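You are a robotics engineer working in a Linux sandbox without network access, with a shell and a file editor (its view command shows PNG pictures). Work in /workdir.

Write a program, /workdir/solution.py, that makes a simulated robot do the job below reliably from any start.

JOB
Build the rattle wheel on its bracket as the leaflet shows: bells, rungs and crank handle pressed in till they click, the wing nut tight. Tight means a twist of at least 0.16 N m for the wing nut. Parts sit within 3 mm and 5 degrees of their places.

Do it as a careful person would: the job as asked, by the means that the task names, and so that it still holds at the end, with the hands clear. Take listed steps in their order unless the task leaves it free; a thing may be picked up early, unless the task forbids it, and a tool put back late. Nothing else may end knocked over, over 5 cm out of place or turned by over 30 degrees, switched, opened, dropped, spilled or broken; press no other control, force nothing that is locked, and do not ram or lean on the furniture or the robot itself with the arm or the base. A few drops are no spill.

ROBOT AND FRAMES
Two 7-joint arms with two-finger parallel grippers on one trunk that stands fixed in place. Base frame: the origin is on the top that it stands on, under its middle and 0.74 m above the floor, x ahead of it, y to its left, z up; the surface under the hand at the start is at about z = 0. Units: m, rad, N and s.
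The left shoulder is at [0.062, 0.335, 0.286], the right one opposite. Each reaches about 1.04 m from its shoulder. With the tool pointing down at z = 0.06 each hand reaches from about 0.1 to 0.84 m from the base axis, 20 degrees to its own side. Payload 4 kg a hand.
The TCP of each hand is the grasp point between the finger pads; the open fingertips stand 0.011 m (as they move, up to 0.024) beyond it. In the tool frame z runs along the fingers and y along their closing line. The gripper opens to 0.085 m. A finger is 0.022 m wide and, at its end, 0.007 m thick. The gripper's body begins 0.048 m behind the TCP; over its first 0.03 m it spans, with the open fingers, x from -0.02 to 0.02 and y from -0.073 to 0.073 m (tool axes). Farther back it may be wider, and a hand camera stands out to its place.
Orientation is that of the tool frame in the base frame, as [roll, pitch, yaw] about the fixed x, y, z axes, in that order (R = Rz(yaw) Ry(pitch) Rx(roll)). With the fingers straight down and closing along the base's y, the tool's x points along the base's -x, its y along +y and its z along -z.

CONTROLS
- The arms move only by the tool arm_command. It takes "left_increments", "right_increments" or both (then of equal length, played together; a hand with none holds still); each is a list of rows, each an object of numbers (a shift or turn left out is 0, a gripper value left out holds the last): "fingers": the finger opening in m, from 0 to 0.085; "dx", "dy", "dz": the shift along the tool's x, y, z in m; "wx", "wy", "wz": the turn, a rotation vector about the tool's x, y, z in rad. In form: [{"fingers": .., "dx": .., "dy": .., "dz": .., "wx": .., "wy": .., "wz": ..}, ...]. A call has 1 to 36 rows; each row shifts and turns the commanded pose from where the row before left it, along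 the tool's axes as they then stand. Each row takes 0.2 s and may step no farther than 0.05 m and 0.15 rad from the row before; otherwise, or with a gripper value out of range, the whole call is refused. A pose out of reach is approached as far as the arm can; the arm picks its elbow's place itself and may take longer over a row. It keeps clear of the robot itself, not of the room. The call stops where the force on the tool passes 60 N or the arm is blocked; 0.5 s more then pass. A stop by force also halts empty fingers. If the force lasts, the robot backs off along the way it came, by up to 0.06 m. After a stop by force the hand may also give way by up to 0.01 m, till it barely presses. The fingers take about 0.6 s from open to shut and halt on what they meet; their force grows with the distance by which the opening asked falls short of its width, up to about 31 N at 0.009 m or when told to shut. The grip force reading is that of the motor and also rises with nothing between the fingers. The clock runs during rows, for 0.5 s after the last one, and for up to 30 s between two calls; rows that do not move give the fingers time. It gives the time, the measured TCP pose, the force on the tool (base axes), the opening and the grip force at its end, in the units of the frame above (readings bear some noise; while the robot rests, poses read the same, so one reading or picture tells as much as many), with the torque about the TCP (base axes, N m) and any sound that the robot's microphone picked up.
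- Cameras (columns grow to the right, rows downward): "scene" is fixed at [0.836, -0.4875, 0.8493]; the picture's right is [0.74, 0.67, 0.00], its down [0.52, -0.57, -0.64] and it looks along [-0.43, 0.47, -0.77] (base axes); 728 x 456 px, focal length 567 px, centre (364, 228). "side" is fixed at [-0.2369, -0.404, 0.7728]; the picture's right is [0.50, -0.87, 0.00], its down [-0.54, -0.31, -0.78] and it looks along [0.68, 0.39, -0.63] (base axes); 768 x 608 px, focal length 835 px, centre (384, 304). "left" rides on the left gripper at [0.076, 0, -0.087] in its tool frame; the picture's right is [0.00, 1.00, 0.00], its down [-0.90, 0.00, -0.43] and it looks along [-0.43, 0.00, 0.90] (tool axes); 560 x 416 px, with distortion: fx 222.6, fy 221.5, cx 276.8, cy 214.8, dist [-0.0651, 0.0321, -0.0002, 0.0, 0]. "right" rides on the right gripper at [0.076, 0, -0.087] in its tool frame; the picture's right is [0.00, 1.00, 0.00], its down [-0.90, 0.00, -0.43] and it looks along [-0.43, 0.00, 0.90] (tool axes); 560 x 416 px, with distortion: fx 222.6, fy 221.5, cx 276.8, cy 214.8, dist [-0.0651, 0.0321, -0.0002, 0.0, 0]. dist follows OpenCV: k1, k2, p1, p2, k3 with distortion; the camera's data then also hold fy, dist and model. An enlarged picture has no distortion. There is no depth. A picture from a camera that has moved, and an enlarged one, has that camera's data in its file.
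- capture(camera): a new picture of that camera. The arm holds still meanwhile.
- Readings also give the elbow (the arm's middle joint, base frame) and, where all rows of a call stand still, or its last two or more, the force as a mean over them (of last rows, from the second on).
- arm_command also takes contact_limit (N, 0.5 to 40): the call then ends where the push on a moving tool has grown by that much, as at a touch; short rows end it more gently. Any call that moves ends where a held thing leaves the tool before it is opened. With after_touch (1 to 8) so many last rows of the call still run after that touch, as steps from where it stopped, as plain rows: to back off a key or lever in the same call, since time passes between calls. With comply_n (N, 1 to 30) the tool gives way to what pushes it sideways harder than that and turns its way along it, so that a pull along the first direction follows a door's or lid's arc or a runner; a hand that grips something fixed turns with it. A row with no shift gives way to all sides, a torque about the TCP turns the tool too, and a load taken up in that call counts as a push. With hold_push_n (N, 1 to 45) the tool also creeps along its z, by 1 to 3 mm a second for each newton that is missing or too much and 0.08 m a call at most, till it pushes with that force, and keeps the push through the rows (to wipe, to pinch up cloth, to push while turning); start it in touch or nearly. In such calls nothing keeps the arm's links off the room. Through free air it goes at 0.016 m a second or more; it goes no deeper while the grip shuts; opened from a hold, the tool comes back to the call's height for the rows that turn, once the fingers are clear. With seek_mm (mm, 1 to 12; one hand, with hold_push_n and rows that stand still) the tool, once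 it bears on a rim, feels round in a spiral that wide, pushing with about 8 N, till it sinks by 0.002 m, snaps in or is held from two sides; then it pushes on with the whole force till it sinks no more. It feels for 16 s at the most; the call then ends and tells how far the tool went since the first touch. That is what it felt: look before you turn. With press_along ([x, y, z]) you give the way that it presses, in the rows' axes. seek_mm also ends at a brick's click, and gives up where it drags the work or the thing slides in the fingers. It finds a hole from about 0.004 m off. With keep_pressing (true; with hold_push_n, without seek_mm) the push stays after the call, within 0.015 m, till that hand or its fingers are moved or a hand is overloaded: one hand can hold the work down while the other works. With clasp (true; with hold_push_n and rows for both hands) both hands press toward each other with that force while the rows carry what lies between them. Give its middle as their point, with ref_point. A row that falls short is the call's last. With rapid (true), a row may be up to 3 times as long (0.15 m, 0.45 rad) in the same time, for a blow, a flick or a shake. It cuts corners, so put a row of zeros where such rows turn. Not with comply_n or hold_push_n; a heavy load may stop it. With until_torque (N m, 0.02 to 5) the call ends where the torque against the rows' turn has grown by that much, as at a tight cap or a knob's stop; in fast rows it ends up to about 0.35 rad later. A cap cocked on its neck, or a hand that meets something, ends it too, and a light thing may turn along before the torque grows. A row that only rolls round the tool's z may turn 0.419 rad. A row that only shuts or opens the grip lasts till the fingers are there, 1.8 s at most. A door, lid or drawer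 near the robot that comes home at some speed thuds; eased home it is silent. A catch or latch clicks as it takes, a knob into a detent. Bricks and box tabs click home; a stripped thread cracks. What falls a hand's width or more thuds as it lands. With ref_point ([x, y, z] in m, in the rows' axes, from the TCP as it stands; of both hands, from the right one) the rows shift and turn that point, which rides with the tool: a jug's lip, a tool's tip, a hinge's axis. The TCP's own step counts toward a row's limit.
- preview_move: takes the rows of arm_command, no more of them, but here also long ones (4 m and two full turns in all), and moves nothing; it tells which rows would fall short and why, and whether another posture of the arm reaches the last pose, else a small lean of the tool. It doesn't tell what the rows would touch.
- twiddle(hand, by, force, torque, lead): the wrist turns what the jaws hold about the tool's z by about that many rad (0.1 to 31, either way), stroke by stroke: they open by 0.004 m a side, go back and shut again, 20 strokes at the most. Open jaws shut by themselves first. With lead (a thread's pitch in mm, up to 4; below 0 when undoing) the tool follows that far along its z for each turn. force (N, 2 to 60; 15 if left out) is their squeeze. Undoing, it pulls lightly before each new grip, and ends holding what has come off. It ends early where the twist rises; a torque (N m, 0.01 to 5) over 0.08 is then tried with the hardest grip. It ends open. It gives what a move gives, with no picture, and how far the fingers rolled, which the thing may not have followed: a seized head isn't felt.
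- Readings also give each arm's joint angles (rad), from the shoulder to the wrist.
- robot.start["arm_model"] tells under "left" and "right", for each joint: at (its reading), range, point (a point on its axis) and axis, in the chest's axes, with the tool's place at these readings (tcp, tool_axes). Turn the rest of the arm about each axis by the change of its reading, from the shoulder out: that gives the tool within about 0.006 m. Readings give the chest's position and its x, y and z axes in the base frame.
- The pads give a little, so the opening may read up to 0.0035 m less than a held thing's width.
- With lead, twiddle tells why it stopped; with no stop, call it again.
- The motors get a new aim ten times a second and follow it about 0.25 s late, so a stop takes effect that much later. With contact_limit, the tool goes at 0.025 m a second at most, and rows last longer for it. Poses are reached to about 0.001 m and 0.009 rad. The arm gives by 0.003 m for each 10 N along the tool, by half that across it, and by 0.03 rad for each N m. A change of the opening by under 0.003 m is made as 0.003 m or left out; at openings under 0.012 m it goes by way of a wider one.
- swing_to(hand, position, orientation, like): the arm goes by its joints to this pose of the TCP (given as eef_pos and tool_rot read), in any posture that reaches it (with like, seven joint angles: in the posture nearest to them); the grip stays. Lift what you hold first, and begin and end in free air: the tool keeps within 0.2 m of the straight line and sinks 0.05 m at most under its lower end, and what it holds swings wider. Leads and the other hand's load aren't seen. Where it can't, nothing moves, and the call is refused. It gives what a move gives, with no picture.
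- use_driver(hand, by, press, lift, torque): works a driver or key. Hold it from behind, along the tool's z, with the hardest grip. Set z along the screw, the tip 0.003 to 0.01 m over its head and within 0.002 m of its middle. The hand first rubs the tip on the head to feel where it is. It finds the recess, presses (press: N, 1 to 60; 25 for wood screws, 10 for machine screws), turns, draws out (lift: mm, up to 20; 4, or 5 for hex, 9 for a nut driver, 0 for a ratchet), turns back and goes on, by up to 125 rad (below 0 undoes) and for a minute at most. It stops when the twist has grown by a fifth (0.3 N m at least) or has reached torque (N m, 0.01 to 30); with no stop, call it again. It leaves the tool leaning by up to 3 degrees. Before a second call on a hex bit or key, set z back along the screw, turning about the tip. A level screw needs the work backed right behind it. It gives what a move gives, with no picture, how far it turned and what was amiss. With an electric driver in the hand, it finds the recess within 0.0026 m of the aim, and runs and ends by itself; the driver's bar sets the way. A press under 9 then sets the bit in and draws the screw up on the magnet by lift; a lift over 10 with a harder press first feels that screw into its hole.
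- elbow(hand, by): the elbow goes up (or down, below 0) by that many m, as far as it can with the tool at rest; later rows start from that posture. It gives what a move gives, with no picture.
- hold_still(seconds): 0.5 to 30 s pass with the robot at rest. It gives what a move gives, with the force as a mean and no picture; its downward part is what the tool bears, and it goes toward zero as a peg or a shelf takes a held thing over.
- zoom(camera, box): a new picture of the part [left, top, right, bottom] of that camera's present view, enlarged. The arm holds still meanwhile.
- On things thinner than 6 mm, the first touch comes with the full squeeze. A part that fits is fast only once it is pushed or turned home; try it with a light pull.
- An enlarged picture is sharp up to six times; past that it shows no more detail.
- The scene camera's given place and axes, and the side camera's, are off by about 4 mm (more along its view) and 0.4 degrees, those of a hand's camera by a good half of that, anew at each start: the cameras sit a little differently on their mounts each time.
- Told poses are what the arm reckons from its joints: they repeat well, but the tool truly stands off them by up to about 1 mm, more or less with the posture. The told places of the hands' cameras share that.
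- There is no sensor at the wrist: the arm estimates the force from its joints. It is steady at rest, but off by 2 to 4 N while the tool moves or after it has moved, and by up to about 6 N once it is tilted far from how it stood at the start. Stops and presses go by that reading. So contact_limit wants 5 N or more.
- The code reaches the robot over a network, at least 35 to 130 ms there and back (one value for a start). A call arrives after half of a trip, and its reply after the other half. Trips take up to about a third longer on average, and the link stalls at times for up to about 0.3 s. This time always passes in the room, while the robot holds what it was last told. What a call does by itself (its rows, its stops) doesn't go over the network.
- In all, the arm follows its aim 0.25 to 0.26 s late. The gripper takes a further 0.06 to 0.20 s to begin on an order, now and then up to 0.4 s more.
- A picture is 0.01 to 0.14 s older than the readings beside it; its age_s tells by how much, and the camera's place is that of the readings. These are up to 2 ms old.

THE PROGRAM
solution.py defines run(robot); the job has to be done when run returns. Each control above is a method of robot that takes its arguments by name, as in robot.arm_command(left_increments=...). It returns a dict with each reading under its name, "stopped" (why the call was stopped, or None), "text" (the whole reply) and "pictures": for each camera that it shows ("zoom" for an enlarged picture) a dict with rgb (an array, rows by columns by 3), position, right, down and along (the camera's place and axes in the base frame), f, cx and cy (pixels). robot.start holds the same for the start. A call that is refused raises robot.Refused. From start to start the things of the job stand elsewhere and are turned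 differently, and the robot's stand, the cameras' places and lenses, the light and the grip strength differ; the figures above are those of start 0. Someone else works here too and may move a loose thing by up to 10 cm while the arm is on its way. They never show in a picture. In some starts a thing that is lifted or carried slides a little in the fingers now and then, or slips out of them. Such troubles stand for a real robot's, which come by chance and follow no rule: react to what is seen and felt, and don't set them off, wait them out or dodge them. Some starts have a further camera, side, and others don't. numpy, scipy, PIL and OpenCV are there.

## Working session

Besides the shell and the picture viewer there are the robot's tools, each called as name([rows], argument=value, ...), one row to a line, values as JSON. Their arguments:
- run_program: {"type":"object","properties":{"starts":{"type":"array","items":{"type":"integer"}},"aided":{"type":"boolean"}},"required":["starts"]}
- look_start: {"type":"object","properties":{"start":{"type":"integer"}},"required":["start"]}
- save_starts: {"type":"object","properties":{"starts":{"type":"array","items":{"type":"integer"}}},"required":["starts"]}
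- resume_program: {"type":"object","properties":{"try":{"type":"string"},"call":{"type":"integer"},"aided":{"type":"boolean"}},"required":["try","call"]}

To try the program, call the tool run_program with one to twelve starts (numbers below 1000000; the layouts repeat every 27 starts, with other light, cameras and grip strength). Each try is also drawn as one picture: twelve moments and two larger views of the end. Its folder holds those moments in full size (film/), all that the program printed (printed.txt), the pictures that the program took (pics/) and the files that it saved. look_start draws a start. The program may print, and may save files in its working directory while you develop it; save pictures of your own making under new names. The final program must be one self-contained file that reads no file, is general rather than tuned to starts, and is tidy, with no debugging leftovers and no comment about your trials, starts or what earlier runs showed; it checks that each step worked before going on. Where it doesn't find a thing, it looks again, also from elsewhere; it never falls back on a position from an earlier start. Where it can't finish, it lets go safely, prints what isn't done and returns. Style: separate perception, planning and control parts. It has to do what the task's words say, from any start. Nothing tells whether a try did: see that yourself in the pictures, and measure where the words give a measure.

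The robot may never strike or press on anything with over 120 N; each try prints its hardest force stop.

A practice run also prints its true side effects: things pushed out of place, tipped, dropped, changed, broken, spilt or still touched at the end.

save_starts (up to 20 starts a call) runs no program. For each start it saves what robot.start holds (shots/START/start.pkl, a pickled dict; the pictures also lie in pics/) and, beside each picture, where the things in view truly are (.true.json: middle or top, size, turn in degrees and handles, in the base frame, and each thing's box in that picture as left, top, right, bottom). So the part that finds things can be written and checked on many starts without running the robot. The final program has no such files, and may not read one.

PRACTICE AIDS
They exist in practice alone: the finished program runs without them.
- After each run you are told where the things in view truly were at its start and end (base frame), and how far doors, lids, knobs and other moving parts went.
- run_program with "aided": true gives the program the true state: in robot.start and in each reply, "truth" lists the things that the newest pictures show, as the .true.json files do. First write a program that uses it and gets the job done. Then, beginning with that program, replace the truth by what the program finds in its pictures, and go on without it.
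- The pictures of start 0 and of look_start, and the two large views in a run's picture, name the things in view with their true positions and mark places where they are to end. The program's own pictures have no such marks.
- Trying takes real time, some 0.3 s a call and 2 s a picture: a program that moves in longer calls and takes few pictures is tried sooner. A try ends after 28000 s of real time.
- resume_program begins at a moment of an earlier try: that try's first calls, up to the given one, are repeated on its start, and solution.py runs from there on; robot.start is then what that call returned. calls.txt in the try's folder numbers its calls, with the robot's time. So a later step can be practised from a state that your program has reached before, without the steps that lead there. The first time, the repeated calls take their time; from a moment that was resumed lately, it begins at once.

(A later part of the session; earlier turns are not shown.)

```bash
cd /workdir; cat src/20_models.py | sed -n 1,145p; grep "find_part\|truth\|leads\|^bell" runs/046_start85/out.txt | cut -c1-150 | sed -n 3,22p
```

```text
# ======================================================================================
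# The things of the job. Each has its origin in the middle of its underside.
# ======================================================================================

AXLE_TOP = 130.0
RUNG_CIRCLE, BELL_CIRCLE = 44.0, 26.0
HOLE_ANGLES = [(30 + 60 * k) * DEG for k in range(6)]  # a disc's x axis runs through its pegs
BALL = 18.0  # the height of the middle of a bell's ball
CRANK_FROM_EYE = -60 * DEG  # the leaflet's view from above
LEAFLET_FACE = shift(y=-96.5) @ about('x', 60 * DEG)


def stack(*cylinders):
    return sum((Solids.cylinder(radius, (low, high)) for radius, low, high in cylinders), Solids())


def hole(radius, z):
    return Lathe((radius + 1, z), (radius, z), (radius, z - 1))


def ring(name, radius, height):
    side = Lathe((4.4, 1), (4.4, 0), (radius, 0), (radius, height), (4.4, height), (4.4, height - 1))
    return Shape(name, [side], stack((radius, 0, height)), height)


def peg(radius, foot, top):
    side = Lathe((radius + 1, foot), (radius, foot), (radius, top - 0.8), (radius - 0.8, top), (0, top))
    return Shape('peg', [side], stack((radius - 0.3, foot, top)), top)


def disc(name, thickness, boss, height, bore):
    side = Lathe((0, 0), (57, 0), (58, 1), (58, thickness - 1), (57, thickness), (boss, thickness),
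                 (boss, height - 1), (boss - 1, height), (4.4, height), (4.4, height - 1))
    holes = [(hole(bore, thickness), on_circle(RUNG_CIRCLE, angle)) for angle in HOLE_ANGLES]
    solids = stack((57, 0, thickness), (boss - 0.5, thickness, height))
    return Shape(name, [side] + holes, solids, thickness, stack((58, 0, thickness), (boss, thickness, height)))


def bell():
    ball = [(10 * np.cos(a), BALL + 10 * np.sin(a)) for a in np.arange(-52.5, 90, 15) * DEG]
    belt = [(10.4, 17.4), (10.6, 18), (10.4, 18.6)]
    side = Lathe((0, 0), (6, 0), *ball[:4], *belt, *ball[4:], (0, 28))
    solids = stack((5.9, 0, 26), (8, 12, 24), (9.3, 14.5, 21.5), (10.4, 17.4, 18.6))
    return Shape('bell', [side], solids, BALL, stack((6, 0, 10), (10, 10, 28)))


def wing_nut():
    side = Lathe((4.25, 1), (4.25, 0), (8.4, 0), (8.8, 0.4), (8.8, 9.6), (8.4, 10), (4.25, 10), (4.25, 9))
    wing = Outline([(8.8, 0, 2.1), (12.7, 0, 3.4), (19, 0, 12.6), (17.8, 0, 19), (12.7, 0, 19), (7.2, 0, 10)], False)
    wings = [(wing, about('z', angle) @ shift(y=y)) for angle in (0, np.pi) for y in (-1.7, 1.7)]
    blade = Solids.box((-6, 6), (-1.7, 1.7), (-4.2, 4.2)).moved(shift(13, 0, 10.5) @ about('y', -57 * DEG))
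    solids = stack((8.5, 0, 10)) + blade + blade.moved(about('z', np.pi))
    return Shape('wing nut', [side] + wings, solids, 10, stack((8.8, 0, 10)) + Solids.box((-19, 19), (-2, 2), (4, 19)))


def bracket():
    nose = [(61 + 35 * np.cos(a), 35 * np.sin(a), 15.5) for a in np.linspace(-90, 90, 11) * DEG]
    tail = [(-85 - 10 * np.sin(a), side * 25 + 10 * np.cos(a), 15.5)
            for side, start in ((1, 0), (-1, 90)) for a in np.linspace(start, start + 90, 4) * DEG]
    head = Lathe((5, 16), (4.2, 16), (4.2, 16.6), (3, 17.6), (0, 17.6))
    screws = [(head, shift(x, y)) for x, y in ((-81, 22), (-81, -22), (62, 0))]
    solids = Solids.box((-85, 61), (-34, 34), (0, 15)) + AXLE.solids
    hull = Solids.box((-95, 96), (-35, 35), (0, 17)) + stack((10, 16, 86)).moved(shift(82))
    return Shape('bracket', [Outline(nose + tail)] + screws + AXLE.pieces, solids, 15.5, hull)


def holder():
    top = Outline([(-75, -100, 20), (75, -100, 20), (75, 100, 20), (-75, 100, 20)])
    board = Solids.box((-75, 75), (-100, 100), (0, 19.8))
    pins = [stack((3, 20, 32)).moved(shift(x, y)) for x in (-50, 0, 50) for y in (-75, -25)]
    return Shape('holder', [top], board, 20, sum(pins, board))


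def leaflet():
    sheet = Outline([(-210, 0, 0), (210, 0, 0), (210, 306, 0), (-210, 306, 0)])
    rules = [Outline([(-200, y, 0), (200, y, 0)], False) for y in (98, 186, 274)]
    rules += [Outline([(x, low, 0), (x, high, 0)], False)
              for x, low, high in ((-100, 10, 274), (0, 98, 274), (100, 98, 274), (50, 10, 98))]
    solids = Solids.box((-210, 210), (0, 306), (-2, 0)).moved(LEAFLET_FACE)
    hull = Solids.box((-222, 222), (0, 316), (-30, 8)).moved(LEAFLET_FACE)
    hull += Solids.box((-222, 222), (-100, 105), (0, 8))
    return Shape('leaflet', [(lines, LEAFLET_FACE) for lines in [sheet] + rules], solids, 130, hull)


TABLE = Solids.box((-300, 1500), (-1300, 1300), (-50, 0))
AXLE = Shape('axle', [Lathe((5, 16), (4, 16), (4, AXLE_TOP - 1), (3, AXLE_TOP), (0, AXLE_TOP))],
             stack((4, 16, AXLE_TOP)), AXLE_TOP)
BRACKET, HOLDER, LEAFLET = bracket(), holder(), leaflet()
SPACER, WASHER = ring('spacer', 10, 14), ring('washer', 12, 6)
HUB, COVER = disc('hub disc', 12, 13, 58, 6.15), disc('cover disc', 10, 14, 26, 6.6)
PEGS = {HUB: (peg(2.5, 12, 20), [shift(BELL_CIRCLE), shift(-BELL_CIRCLE)]),
        COVER: (peg(3, 10, 20), [shift(RUNG_CIRCLE)])}
BELL, NUT = bell(), wing_nut()
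RUNG = Shape('rung', [Lathe((0, 0), (4.6, 0), (6, 1.4), (6, 62.6), (4.6, 64), (0, 64))],
             stack((5.9, 1, 63)), 50, stack((6, 0, 64)))
CRANK = Shape('crank handle',
              [Lathe((0, 0), (7.5, 0), (7.5, 11), (9.5, 17.3), (9.5, 26.2), (8, 29), (6, 30), (0, 30))],
              stack((7.4, 0, 29), (9.4, 17.5, 26)), 24, stack((7.5, 0, 12), (9.5, 12, 30)))

TWO_ENDED = (RUNG, SPACER, WASHER)  # may go on either way up
LYING = {BELL: 77 * DEG, CRANK: 83.5 * DEG}  # the lean of a part on its side, where that is no right angle


def end_over_end(shape):
    return shift(z=shape.height) @ about('x', np.pi)


# Where the parts belong: the height on the axle, or (disc, height over its underside, depth of the fit).
SEATS = {SPACER: 16.0, HUB: 30.0, COVER: 88.0, WASHER: 114.0, NUT: 120.5}
SOCKETS = {BELL: (HUB, 12.0, 8.0), RUNG: (HUB, 4.0, 8.0), CRANK: (COVER, 10.0, 10.0)}

# What the holder offers, and where.
HOLDER_SEATS = ([(SPACER, shift(-50, -75, 20)), (WASHER, shift(0, -75, 26)), (NUT, upright(50, -75, 20, 80 * DEG)),
                 (BELL, shift(-50, -25, 20)), (BELL, shift(0, -25, 20)), (CRANK, shift(50, -25, 20))]
                + [(RUNG, shift(x, y, 5)) for y in (25, 75) for x in (-50, 0, 50)])
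FULL_HOLDER = HOLDER.joined(HOLDER_SEATS)

# The gripper, in the tool frame.
WRIST_BEHIND_TCP, UPPER_ARM, FOREARM = 309.5, 420.8, 314.3
CAMERA_MOUNT = shift(75.67, 0, -87.2) @ about('z', 90 * DEG) @ about('x', -25.5 * DEG)


def fingertip(gap):
    """How far the fingertips stand beyond the TCP."""
    return np.sqrt(57.5 ** 2 - (gap / 2 - 5.7) ** 2) - 33.2


def fingers(gap):
    half, tip = gap / 2, fingertip(gap)
    finger = (Solids.box((-11, 11), (half, half + 8), (tip - 38, tip))
              + Solids.box((-13.5, 13.5), (half + 4, half + 18), (tip - 48, tip - 24))
              + Solids.box((-19.5, 19.5), (half + 4, half + 34), (tip - 62, tip - 40))
              + Solids.box((-19.5, 19.5), (10, 62 + half / 4), (-90, tip - 58)))
    return finger + finger.moved(about('z', np.pi))


@functools.lru_cache(maxsize=None)
def hand_cloud(gap):
    """Points on the gripper, its camera, the box on its back and the wrist."""
    body = (Solids.box((-20, 20), (-42, 42), (-100, -48)) + Solids.box((35, 100), (-18, 18), (-135, -80))
            + Solids.box((-57, -30), (-19, 19), (-123, -78)))
    base = stack((40, -140, -96)) + Solids.box((35, 80), (-48, 48), (-190, -134))
    return np.vstack([fingers(gap).surface(6), body.surface(7), base.surface(12), stack((47, -355, -140)).surface(18)])


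      truth brass bell [612. -23.  34.] yaw 96.0 tilt 0
bell 1 pressed in: the bell slipped out of the fingers
    leads [[390.0, -362.0, 8.0], [615.0, -25.0, 26.0], [608.0, 26.0, 26.0], [791.0, -238.0, 35.0]] 
    find_part bell pic[33, 34, 35] at [ 390. -362.    8.] -> (451.9 -316.7 6.8 y-171.0 l71.6) sup 0.24 n229 ev -3.3 12.2s
      truth brass bell [563. -28.  34.] yaw 96.0 tilt 0
    find_part bell pic[36, 37, 38] at [615. -25.  26.] -> (571.8 13.5 42.8 y-58.3 l121.6) sup 0.31 n232 ev -2.1 12.2s
      truth brass bell [563. -28.  34.] yaw 96.0 tilt 0
    find_part bell pic[39, 40, 41] at [608.  26.  26.] -> (629.2 51.9 10.9 y-10.8 l84.2) sup 0.31 n185 ev -1.9 13.6s
      truth brass bell [654. -33.   9.] yaw 6.0 tilt 77
    find_part bell pic[42, 43, 44] at [ 791. -238.   35.] -> (0.0 0.0 0.0 y0.0 l0.0) sup 0.00 n0 ev -0.0 11.6s
      truth brass bell [654. -33.   9.] yaw 6.0 tilt 77
    find_part bell pic[45, 46, 47] at [652. -25.  50.] -> (647.2 -49.9 19.1 y-111.4 l76.7) sup 0.36 n220 ev -1.4 20.3s
      truth brass bell [654. -33.   9.] yaw 6.0 tilt 77
    leads [[520.0, -78.0, 35.0], [572.0, -76.0, 41.0]] 
    find_part bell pic[49, 50, 51] at [520. -78.  35.] -> (0.0 0.0 0.0 y0.0 l0.0) sup 0.00 n0 ev -0.0 22.1s
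      truth brass bell [563. -28.  34.] yaw 96.0 tilt 0
    find_part bell pic[52, 53, 54] at [572. -76.  41.] -> (512.4 -29.1 43.2 y-117.3 l56.2) sup 0.37 n182 ev -1.1 15.1s
      truth brass bell [563. -28.  34.] yaw 96.0 tilt 0
    find_part bell pic[55, 56, 57] at [562. -25.  53.] -> (554.9 19.5 18.0 y59.1 l20.9) sup 0.47 n177 ev 0.3 14.1s
      truth brass bell [563. -28.  34.] yaw 96.0 tilt 0
```

```bash
cd /workdir; sed -n 200,312p src/50_planning.py; grep -n "def plan_push" -A45 src/50_planning.py | tail -5; grep "find_part\|truth\|^rung\|plan_\|INJ" runs/046_start83/out.txt | cut -c1-150 | sed -n 18,70p
```

```text
                across_wings = width > GRIPS[NUT].width
                if shape is not NUT or abs(wrap(heading - np.pi / 2 * across_wings, np.pi)) < 0.13 + 0.3 * across_wings:
                    yield cost, flip @ about('z', heading), hold, width


def plan_clearings(world, view, shape):
    """Up to a dozen spots, well apart and in the open, where a view shows the table bare enough to take a part."""
    axle, obstacles = world.one(AXLE).pose[:3, 3], world.obstacles()
    spots = np.reshape(bare_spots(view, axle, max(30, shape.radius + 7, shape.height / 2), world.screens()), (-1, 3))
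    costs = np.linalg.norm(spots - axle, axis=1) / 4 - obstacles.gaps(spots + (0, 0, 20), 110).min(0)
    chosen = []
    for spot in spots[np.argsort(costs)]:
        if len(chosen) < 12 and all(np.linalg.norm(spot - other) > 75 for other in chosen):
            chosen.append(spot)
    return [shift(*spot) for spot in chosen]


def plan_set_down(world, arm, part, hold, width, spots, standing):
    """The cheapest (cost, pose) for a held part on one of the clear spots, standing or lying handily."""
    shape, obstacles = part.shape, world.obstacles(part)
    attitude = about('y', 0 if standing else np.sign(hold[0, 2]) * LYING.get(shape, np.pi / 2))
    attitude = shift(z=-apply(attitude, shape.solids.surface(2.0))[:, 2].min()) @ attitude
    attitude = shift(*-middle_of(shape, attitude) * (1, 1, 0)) @ attitude
    next_hold = shift(z=shape.height * 0.6) @ pointing(0, np.sign(hold[0, 2]) * 55 * DEG) @ shift(z=-28)
    next_hold = next_hold @ about('z', np.pi * (hold[0, 2] < 0))
    options = []
    for spot, heading in itertools.product(spots, HEADINGS):
        goal = upright(*spot[:3, 3], heading) @ attitude
        ease = strain(arm, goal @ hold) + 0.3 * abs(roll_of(arm, goal @ hold))
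        if not standing:
            ease += min(8, strain(arm, goal @ next_hold) + 0.3 * abs(roll_of(arm, goal @ next_hold)))
        options.append((ease + apart(spot, part.pose) / 400, goal))
    best, gap = (np.inf, None), width + ROOM_TO_CLOSE
    for cost, goal in sorted(options, key=lambda option: option[0]):
        if cost >= best[0]:
            break
        if obstacles.gaps(apply(shift(z=10) @ goal, shape.cloud)).min() > 7:
            cost += pose_cost(arm, [goal @ hold, goal @ hold @ shift(z=-30)], gap, obstacles)
            if not standing and cost < best[0]:
                cost += min(8, crowding(arm, goal @ next_hold, gap, obstacles) / 2)
            best = min(best, (cost, goal), key=lambda option: option[0])
    return best


def plan_rescue(world, arms, part, spots):
    """How to take a part that lies anyhow, and where to set it down: standing if that can be done."""
    obstacles, placings = world.obstacles(part), {}
    picks = []
    for cost, turn, hold, width in any_grasps(part):
        tool = part.pose @ turn @ hold
        tips = apply(tool, [(x, y * (width / 2 + 14), fingertip(width)) for x in (-11, 11) for y in (-1, 1)])
        if tool[2, 2] < -0.45 and abs(tool[2, 1]) < 0.6 and tips[:, 2].min() > 0.6:
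            standing = hold[2, 2] < -0.4 and hold[0, 2] > -0.6
            cost += 2 * abs(tool[2, 1]) + 2 * (1 + tool[2, 2]) + (2 * (1 + hold[2, 2]) if standing else 7)
            picks += [(cost + 6 * index + strain(arm, tool), arm, turn, hold, width, standing)
                      for index, arm in enumerate(arms)]
    best = Transfer(np.inf, None, None, 0, None)
    for cost, arm, turn, hold, width, standing in sorted(picks, key=lambda pick: pick[0]):
        if cost >= best.cost - 1:
            break
        tool = part.pose @ turn @ hold
        cost += pick_cost(arm, part, tool, width + ROOM_TO_CLOSE, obstacles) - strain(arm, tool)
        if cost >= best.cost - 1:
            continue
        key = (arm.side, hold.tobytes())
        if key not in placings:
            placings[key] = plan_set_down(world, arm, part, hold, width, spots, standing)
        placing, goal = placings[key]
        pull = way_out(part, tool, width, obstacles) if cost + placing < best.cost else None
        if pull is not None:
            best = Transfer(cost + placing, arm, turn @ hold, width, goal @ inverse(turn), pull)
    return best if best.arm else None


def free_slides(world, part):
    """The level shifts that a part can make, as (cost, shift); those that end in the open cost least."""
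    obstacles, middle = world.obstacles(part), middle_of(part.shape, part.pose)
    skin = apply(part.pose, part.shape.solids.surface(4))
    allowed = np.minimum(obstacles.gaps(skin).min(1), 0) - 2.5
    walls = [yaw_of(world.one(shape).pose) + angle for shape in (HOLDER, BRACKET) for angle in HEADINGS[::6]]
    for angle in np.r_[walls, HEADINGS]:
        for length in range(8, 130, 8):
            slide = on_circle(length, angle)[:3, 3]
            if (obstacles.gaps(skin + slide, 3).min(1) < allowed).any():
                break
            if length % 24 == 0:
                room = obstacles.gaps(middle + slide + [(0, 0, 20), (0, 0, 45), (0, 0, 70)], 60).min(0).mean()
                yield (60 - room) / 4 + length / 40, slide


def plan_push(world, arms, part):
    """A stroke of the shut fingers that brings a part more into the open: (arm, first tool pose, shift), or None."""
    obstacles, middle = world.obstacles(part), middle_of(part.shape, part.pose)
    skin, tips = apply(part.pose, part.shape.solids.surface(4)), fingers(0).surface(4) - (0, 0, fingertip(0))
    options, tilts = [], np.array([0, -15, 20, 40, 58]) * DEG
    for (cost, slide), heading, tilt in itertools.product(free_slides(world, part), HEADINGS[::3], tilts):
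        way, hand = unit(slide), pointing(bearing(slide) + heading, tilt)
        points = apply(hand, tips)
        rise = skin[:, 2].min() + 1.5 - points[:, 2].min()
        back = (points[points[:, 2] + rise < skin[:, 2].max()] @ way).max() - ((skin - middle) @ way).min() + 3
        for aside in (0, 5, -5):
            tip = np.r_[(middle - back * way + aside * np.cross(way, (0, 0, 1)))[:2], rise]
            options += [(cost + tilt_cost(tilt) / 2 + abs(aside) / 10 + 6 * index, arm,
                         shift(*tip) @ hand @ shift(z=-fingertip(0)), slide) for index, arm in enumerate(arms)]
    for _, arm, tool, slide in sorted(options, key=lambda option: option[0]):
        tools = [tool, tool @ shift(z=-LOOK_BACK / 2), tool @ shift(z=-LOOK_BACK)]
        tools += [shift(*slide * share) @ tool for share in (1, 0.5, 0.25, 0.75)]
        if (all(np.isfinite(strain(arm, each)) for each in tools)
                and all(np.isfinite(crowding(arm, each, 0, obstacles)) for each in tools)):
            return arm, tool, slide
    return None


331-    wheel, gap, step = world.one(HUB), grip.width + ROOM_TO_CLOSE, np.sign(angle) * HEADINGS[1]
332-    centre, needed = shift(*wheel.pose[:3, 3]), int(np.ceil(angle / step))
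333-    riders = sum((thing.shape.hull.moved(thing.pose) for thing in world.things
334-                  if thing.rides_on(wheel) and thing is not handle), Solids())
335-    fixed = world.obstacles(wheel)
    plan_transfer cost 0.36 right pick (559.8 22.9 73.5 h-6 t0.0) place (359.1 32.5 102.4 h6 t0.0) w12 0.6s
    plan_transfer cost 0.36 right pick (559.8 22.9 73.5 h69 t0.0) place (404.7 -28.0 102.4 h65 t0.0) w12 0.7s
      truth spool rung [560.  23.  37.] yaw -96.0 tilt 1
INJECT rung 0.61
rung 3 pressed in: the rung slipped out of the fingers
    find_part rung pic[59, 60, 61] at [458. -87.   8.] -> (446.1 -116.4 10.8 y-179.4 l96.0) sup 0.63 n283 ev 3.1 16.5s
      truth spool rung [458. -87.   6.] yaw -23.0 tilt 90
    find_part rung pic[62, 63, 64] at [ 525. -329.    8.] -> (553.6 -262.4 3.1 y56.4 l88.1) sup 0.48 n216 ev 0.5 15.2s
      truth spool rung [458. -87.   6.] yaw -23.0 tilt 90
    find_part rung pic[65, 66, 67] at [ 263. -369.    8.] -> (268.0 -448.9 4.2 y81.3 l53.0) sup 0.33 n323 ev -2.1 9.0s
      truth spool rung [458. -87.   6.] yaw -23.0 tilt 90
    find_part rung pic[68, 69, 70] at [ 190. -190.    8.] -> (108.1 -223.0 4.1 y-94.4 l90.8) sup 0.30 n296 ev -2.6 11.3s
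      truth spool rung [364. -10.  66.] yaw -84.0 tilt 0
    plan_transfer -> None 0.9s
    plan_transfer -> None 0.9s
    plan_rescue cost 13.16 left pick (441.5 -113.8 31.7 h-108 t-41.2) place (479.9 -234.7 64.1 h-90 t45.0) w12 5.4s
    find_part rung pic[84, 85, 86] at [457. -86.   9.] -> (446.2 -116.7 6.7 y178.3 l90.7) sup 0.83 n269 ev 6.2 9.1s
      truth spool rung [458. -87.   6.] yaw -23.0 tilt 90
    plan_rescue -> None 5.9s
    plan_push -> ok 1.9s
    find_part rung pic[90, 91, 92] at [ 446. -207.    6.] -> (534.3 -156.5 16.8 y88.1 l89.6) sup 0.58 n262 ev 2.1 11.9s
      truth spool rung [ 470. -113.    6.] yaw -5.0 tilt 90
    find_part rung pic[93, 94, 95] at [ 502. -154.   17.] -> (470.4 -85.0 22.3 y-5.7 l89.8) sup 0.53 n279 ev 1.4 10.4s
      truth spool rung [ 470. -113.    6.] yaw -5.0 tilt 90
    find_part rung pic[96, 97, 98] at [ 540. -122.   41.] -> (591.2 -162.0 22.2 y56.1 l90.6) sup 0.54 n276 ev 1.5 9.8s
      truth spool rung [608. -33.  37.] yaw -95.0 tilt 0
    find_part rung pic[99, 100, 101] at [ 559. -159.   22.] -> (546.8 -147.5 22.7 y150.1 l85.3) sup 0.40 n318 ev -1.0 13.0s
      truth spool rung [ 470. -113.    6.] yaw -5.0 tilt 90
    find_part rung pic[102, 103, 104] at [ 610. -113.   29.] -> (639.3 -46.5 1.8 y-105.7 l35.5) sup 0.54 n304 ev 1.5 9.0s
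      truth spool rung [608. -33.  37.] yaw -95.0 tilt 0
    find_part rung pic[105, 106, 107] at [635. -64.  28.] -> (642.5 17.2 15.8 y-55.3 l83.4) sup 0.62 n269 ev 2.8 8.9s
      truth spool rung [612.  17.  37.] yaw -95.0 tilt 0
    find_part rung pic[108, 109, 110] at [507. -24.  29.] -> (445.9 -8.1 21.1 y83.8 l87.2) sup 0.54 n95 ev 0.9 9.7s
      truth spool rung [436.  41.  66.] yaw -131.0 tilt 0
    find_part rung pic[111, 112, 113] at [447.  24.  23.] -> (429.3 2.4 2.0 y-53.2 l40.4) sup 0.50 n169 ev 0.7 8.4s
      truth spool rung [436.  41.  66.] yaw -131.0 tilt 0
    find_part rung pic[114, 115, 116] at [488.  50.  29.] -> (481.5 47.5 23.4 y0.1 l90.7) sup 0.44 n300 ev -0.2 8.2s
      truth spool rung [436.  41.  66.] yaw -131.0 tilt 0
    find_part rung pic[117, 118, 119] at [554. -27.  77.] -> (528.5 -27.1 14.7 y-0.6 l29.5) sup 0.45 n208 ev 0.1 8.8s
      truth spool rung [558. -29.  37.] yaw -95.0 tilt 0
    plan_rescue cost 11.65 right pick (647.0 -37.6 37.7 h82 t54.0) place (545.6 -216.2 55.4 h30 t-35.0) w12 37.5s
    find_part rung pic[124, 125, 126] at [640. -14.  19.] -> (638.3 -42.9 19.7 y-2.6 l89.9) sup 0.49 n326 ev 0.8 12.9s
      truth spool rung [608. -33.  37.] yaw -95.0 tilt 0
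    find_part rung pic[127, 128, 129] at [601. -88.  56.] -> (613.2 -57.1 12.5 y93.6 l24.5) sup 0.63 n251 ev 2.9 11.6s
      truth spool rung [608. -33.  37.] yaw -95.0 tilt 0
    find_part rung pic[130, 131, 132] at [610. -44.  42.] -> (632.6 -117.8 5.1 y-150.3 l91.0) sup 0.62 n255 ev 2.8 11.0s
      truth spool rung [608. -33.  37.] yaw -95.0 tilt 0
    find_part rung pic[133, 134, 135] at [ 540. -123.   41.] -> (470.2 -107.3 22.1 y167.1 l89.3) sup 0.48 n192 ev 0.4 8.6s
      truth spool rung [ 470. -113.    6.] yaw -5.0 tilt 90
    find_part rung pic[136, 137, 138] at [496.  49.  29.] -> (449.2 29.7 22.5 y90.4 l19.1) sup 0.51 n281 ev 1.0 14.0s
      truth spool rung [436.  41.  66.] yaw -131.0 tilt 0
    find_part rung pic[139, 140, 141] at [448.  40.  53.] -> (464.9 7.1 4.2 y87.2 l42.7) sup 0.48 n300 ev 0.5 10.9s
      truth spool rung [436.  41.  66.] yaw -131.0 tilt 0
```

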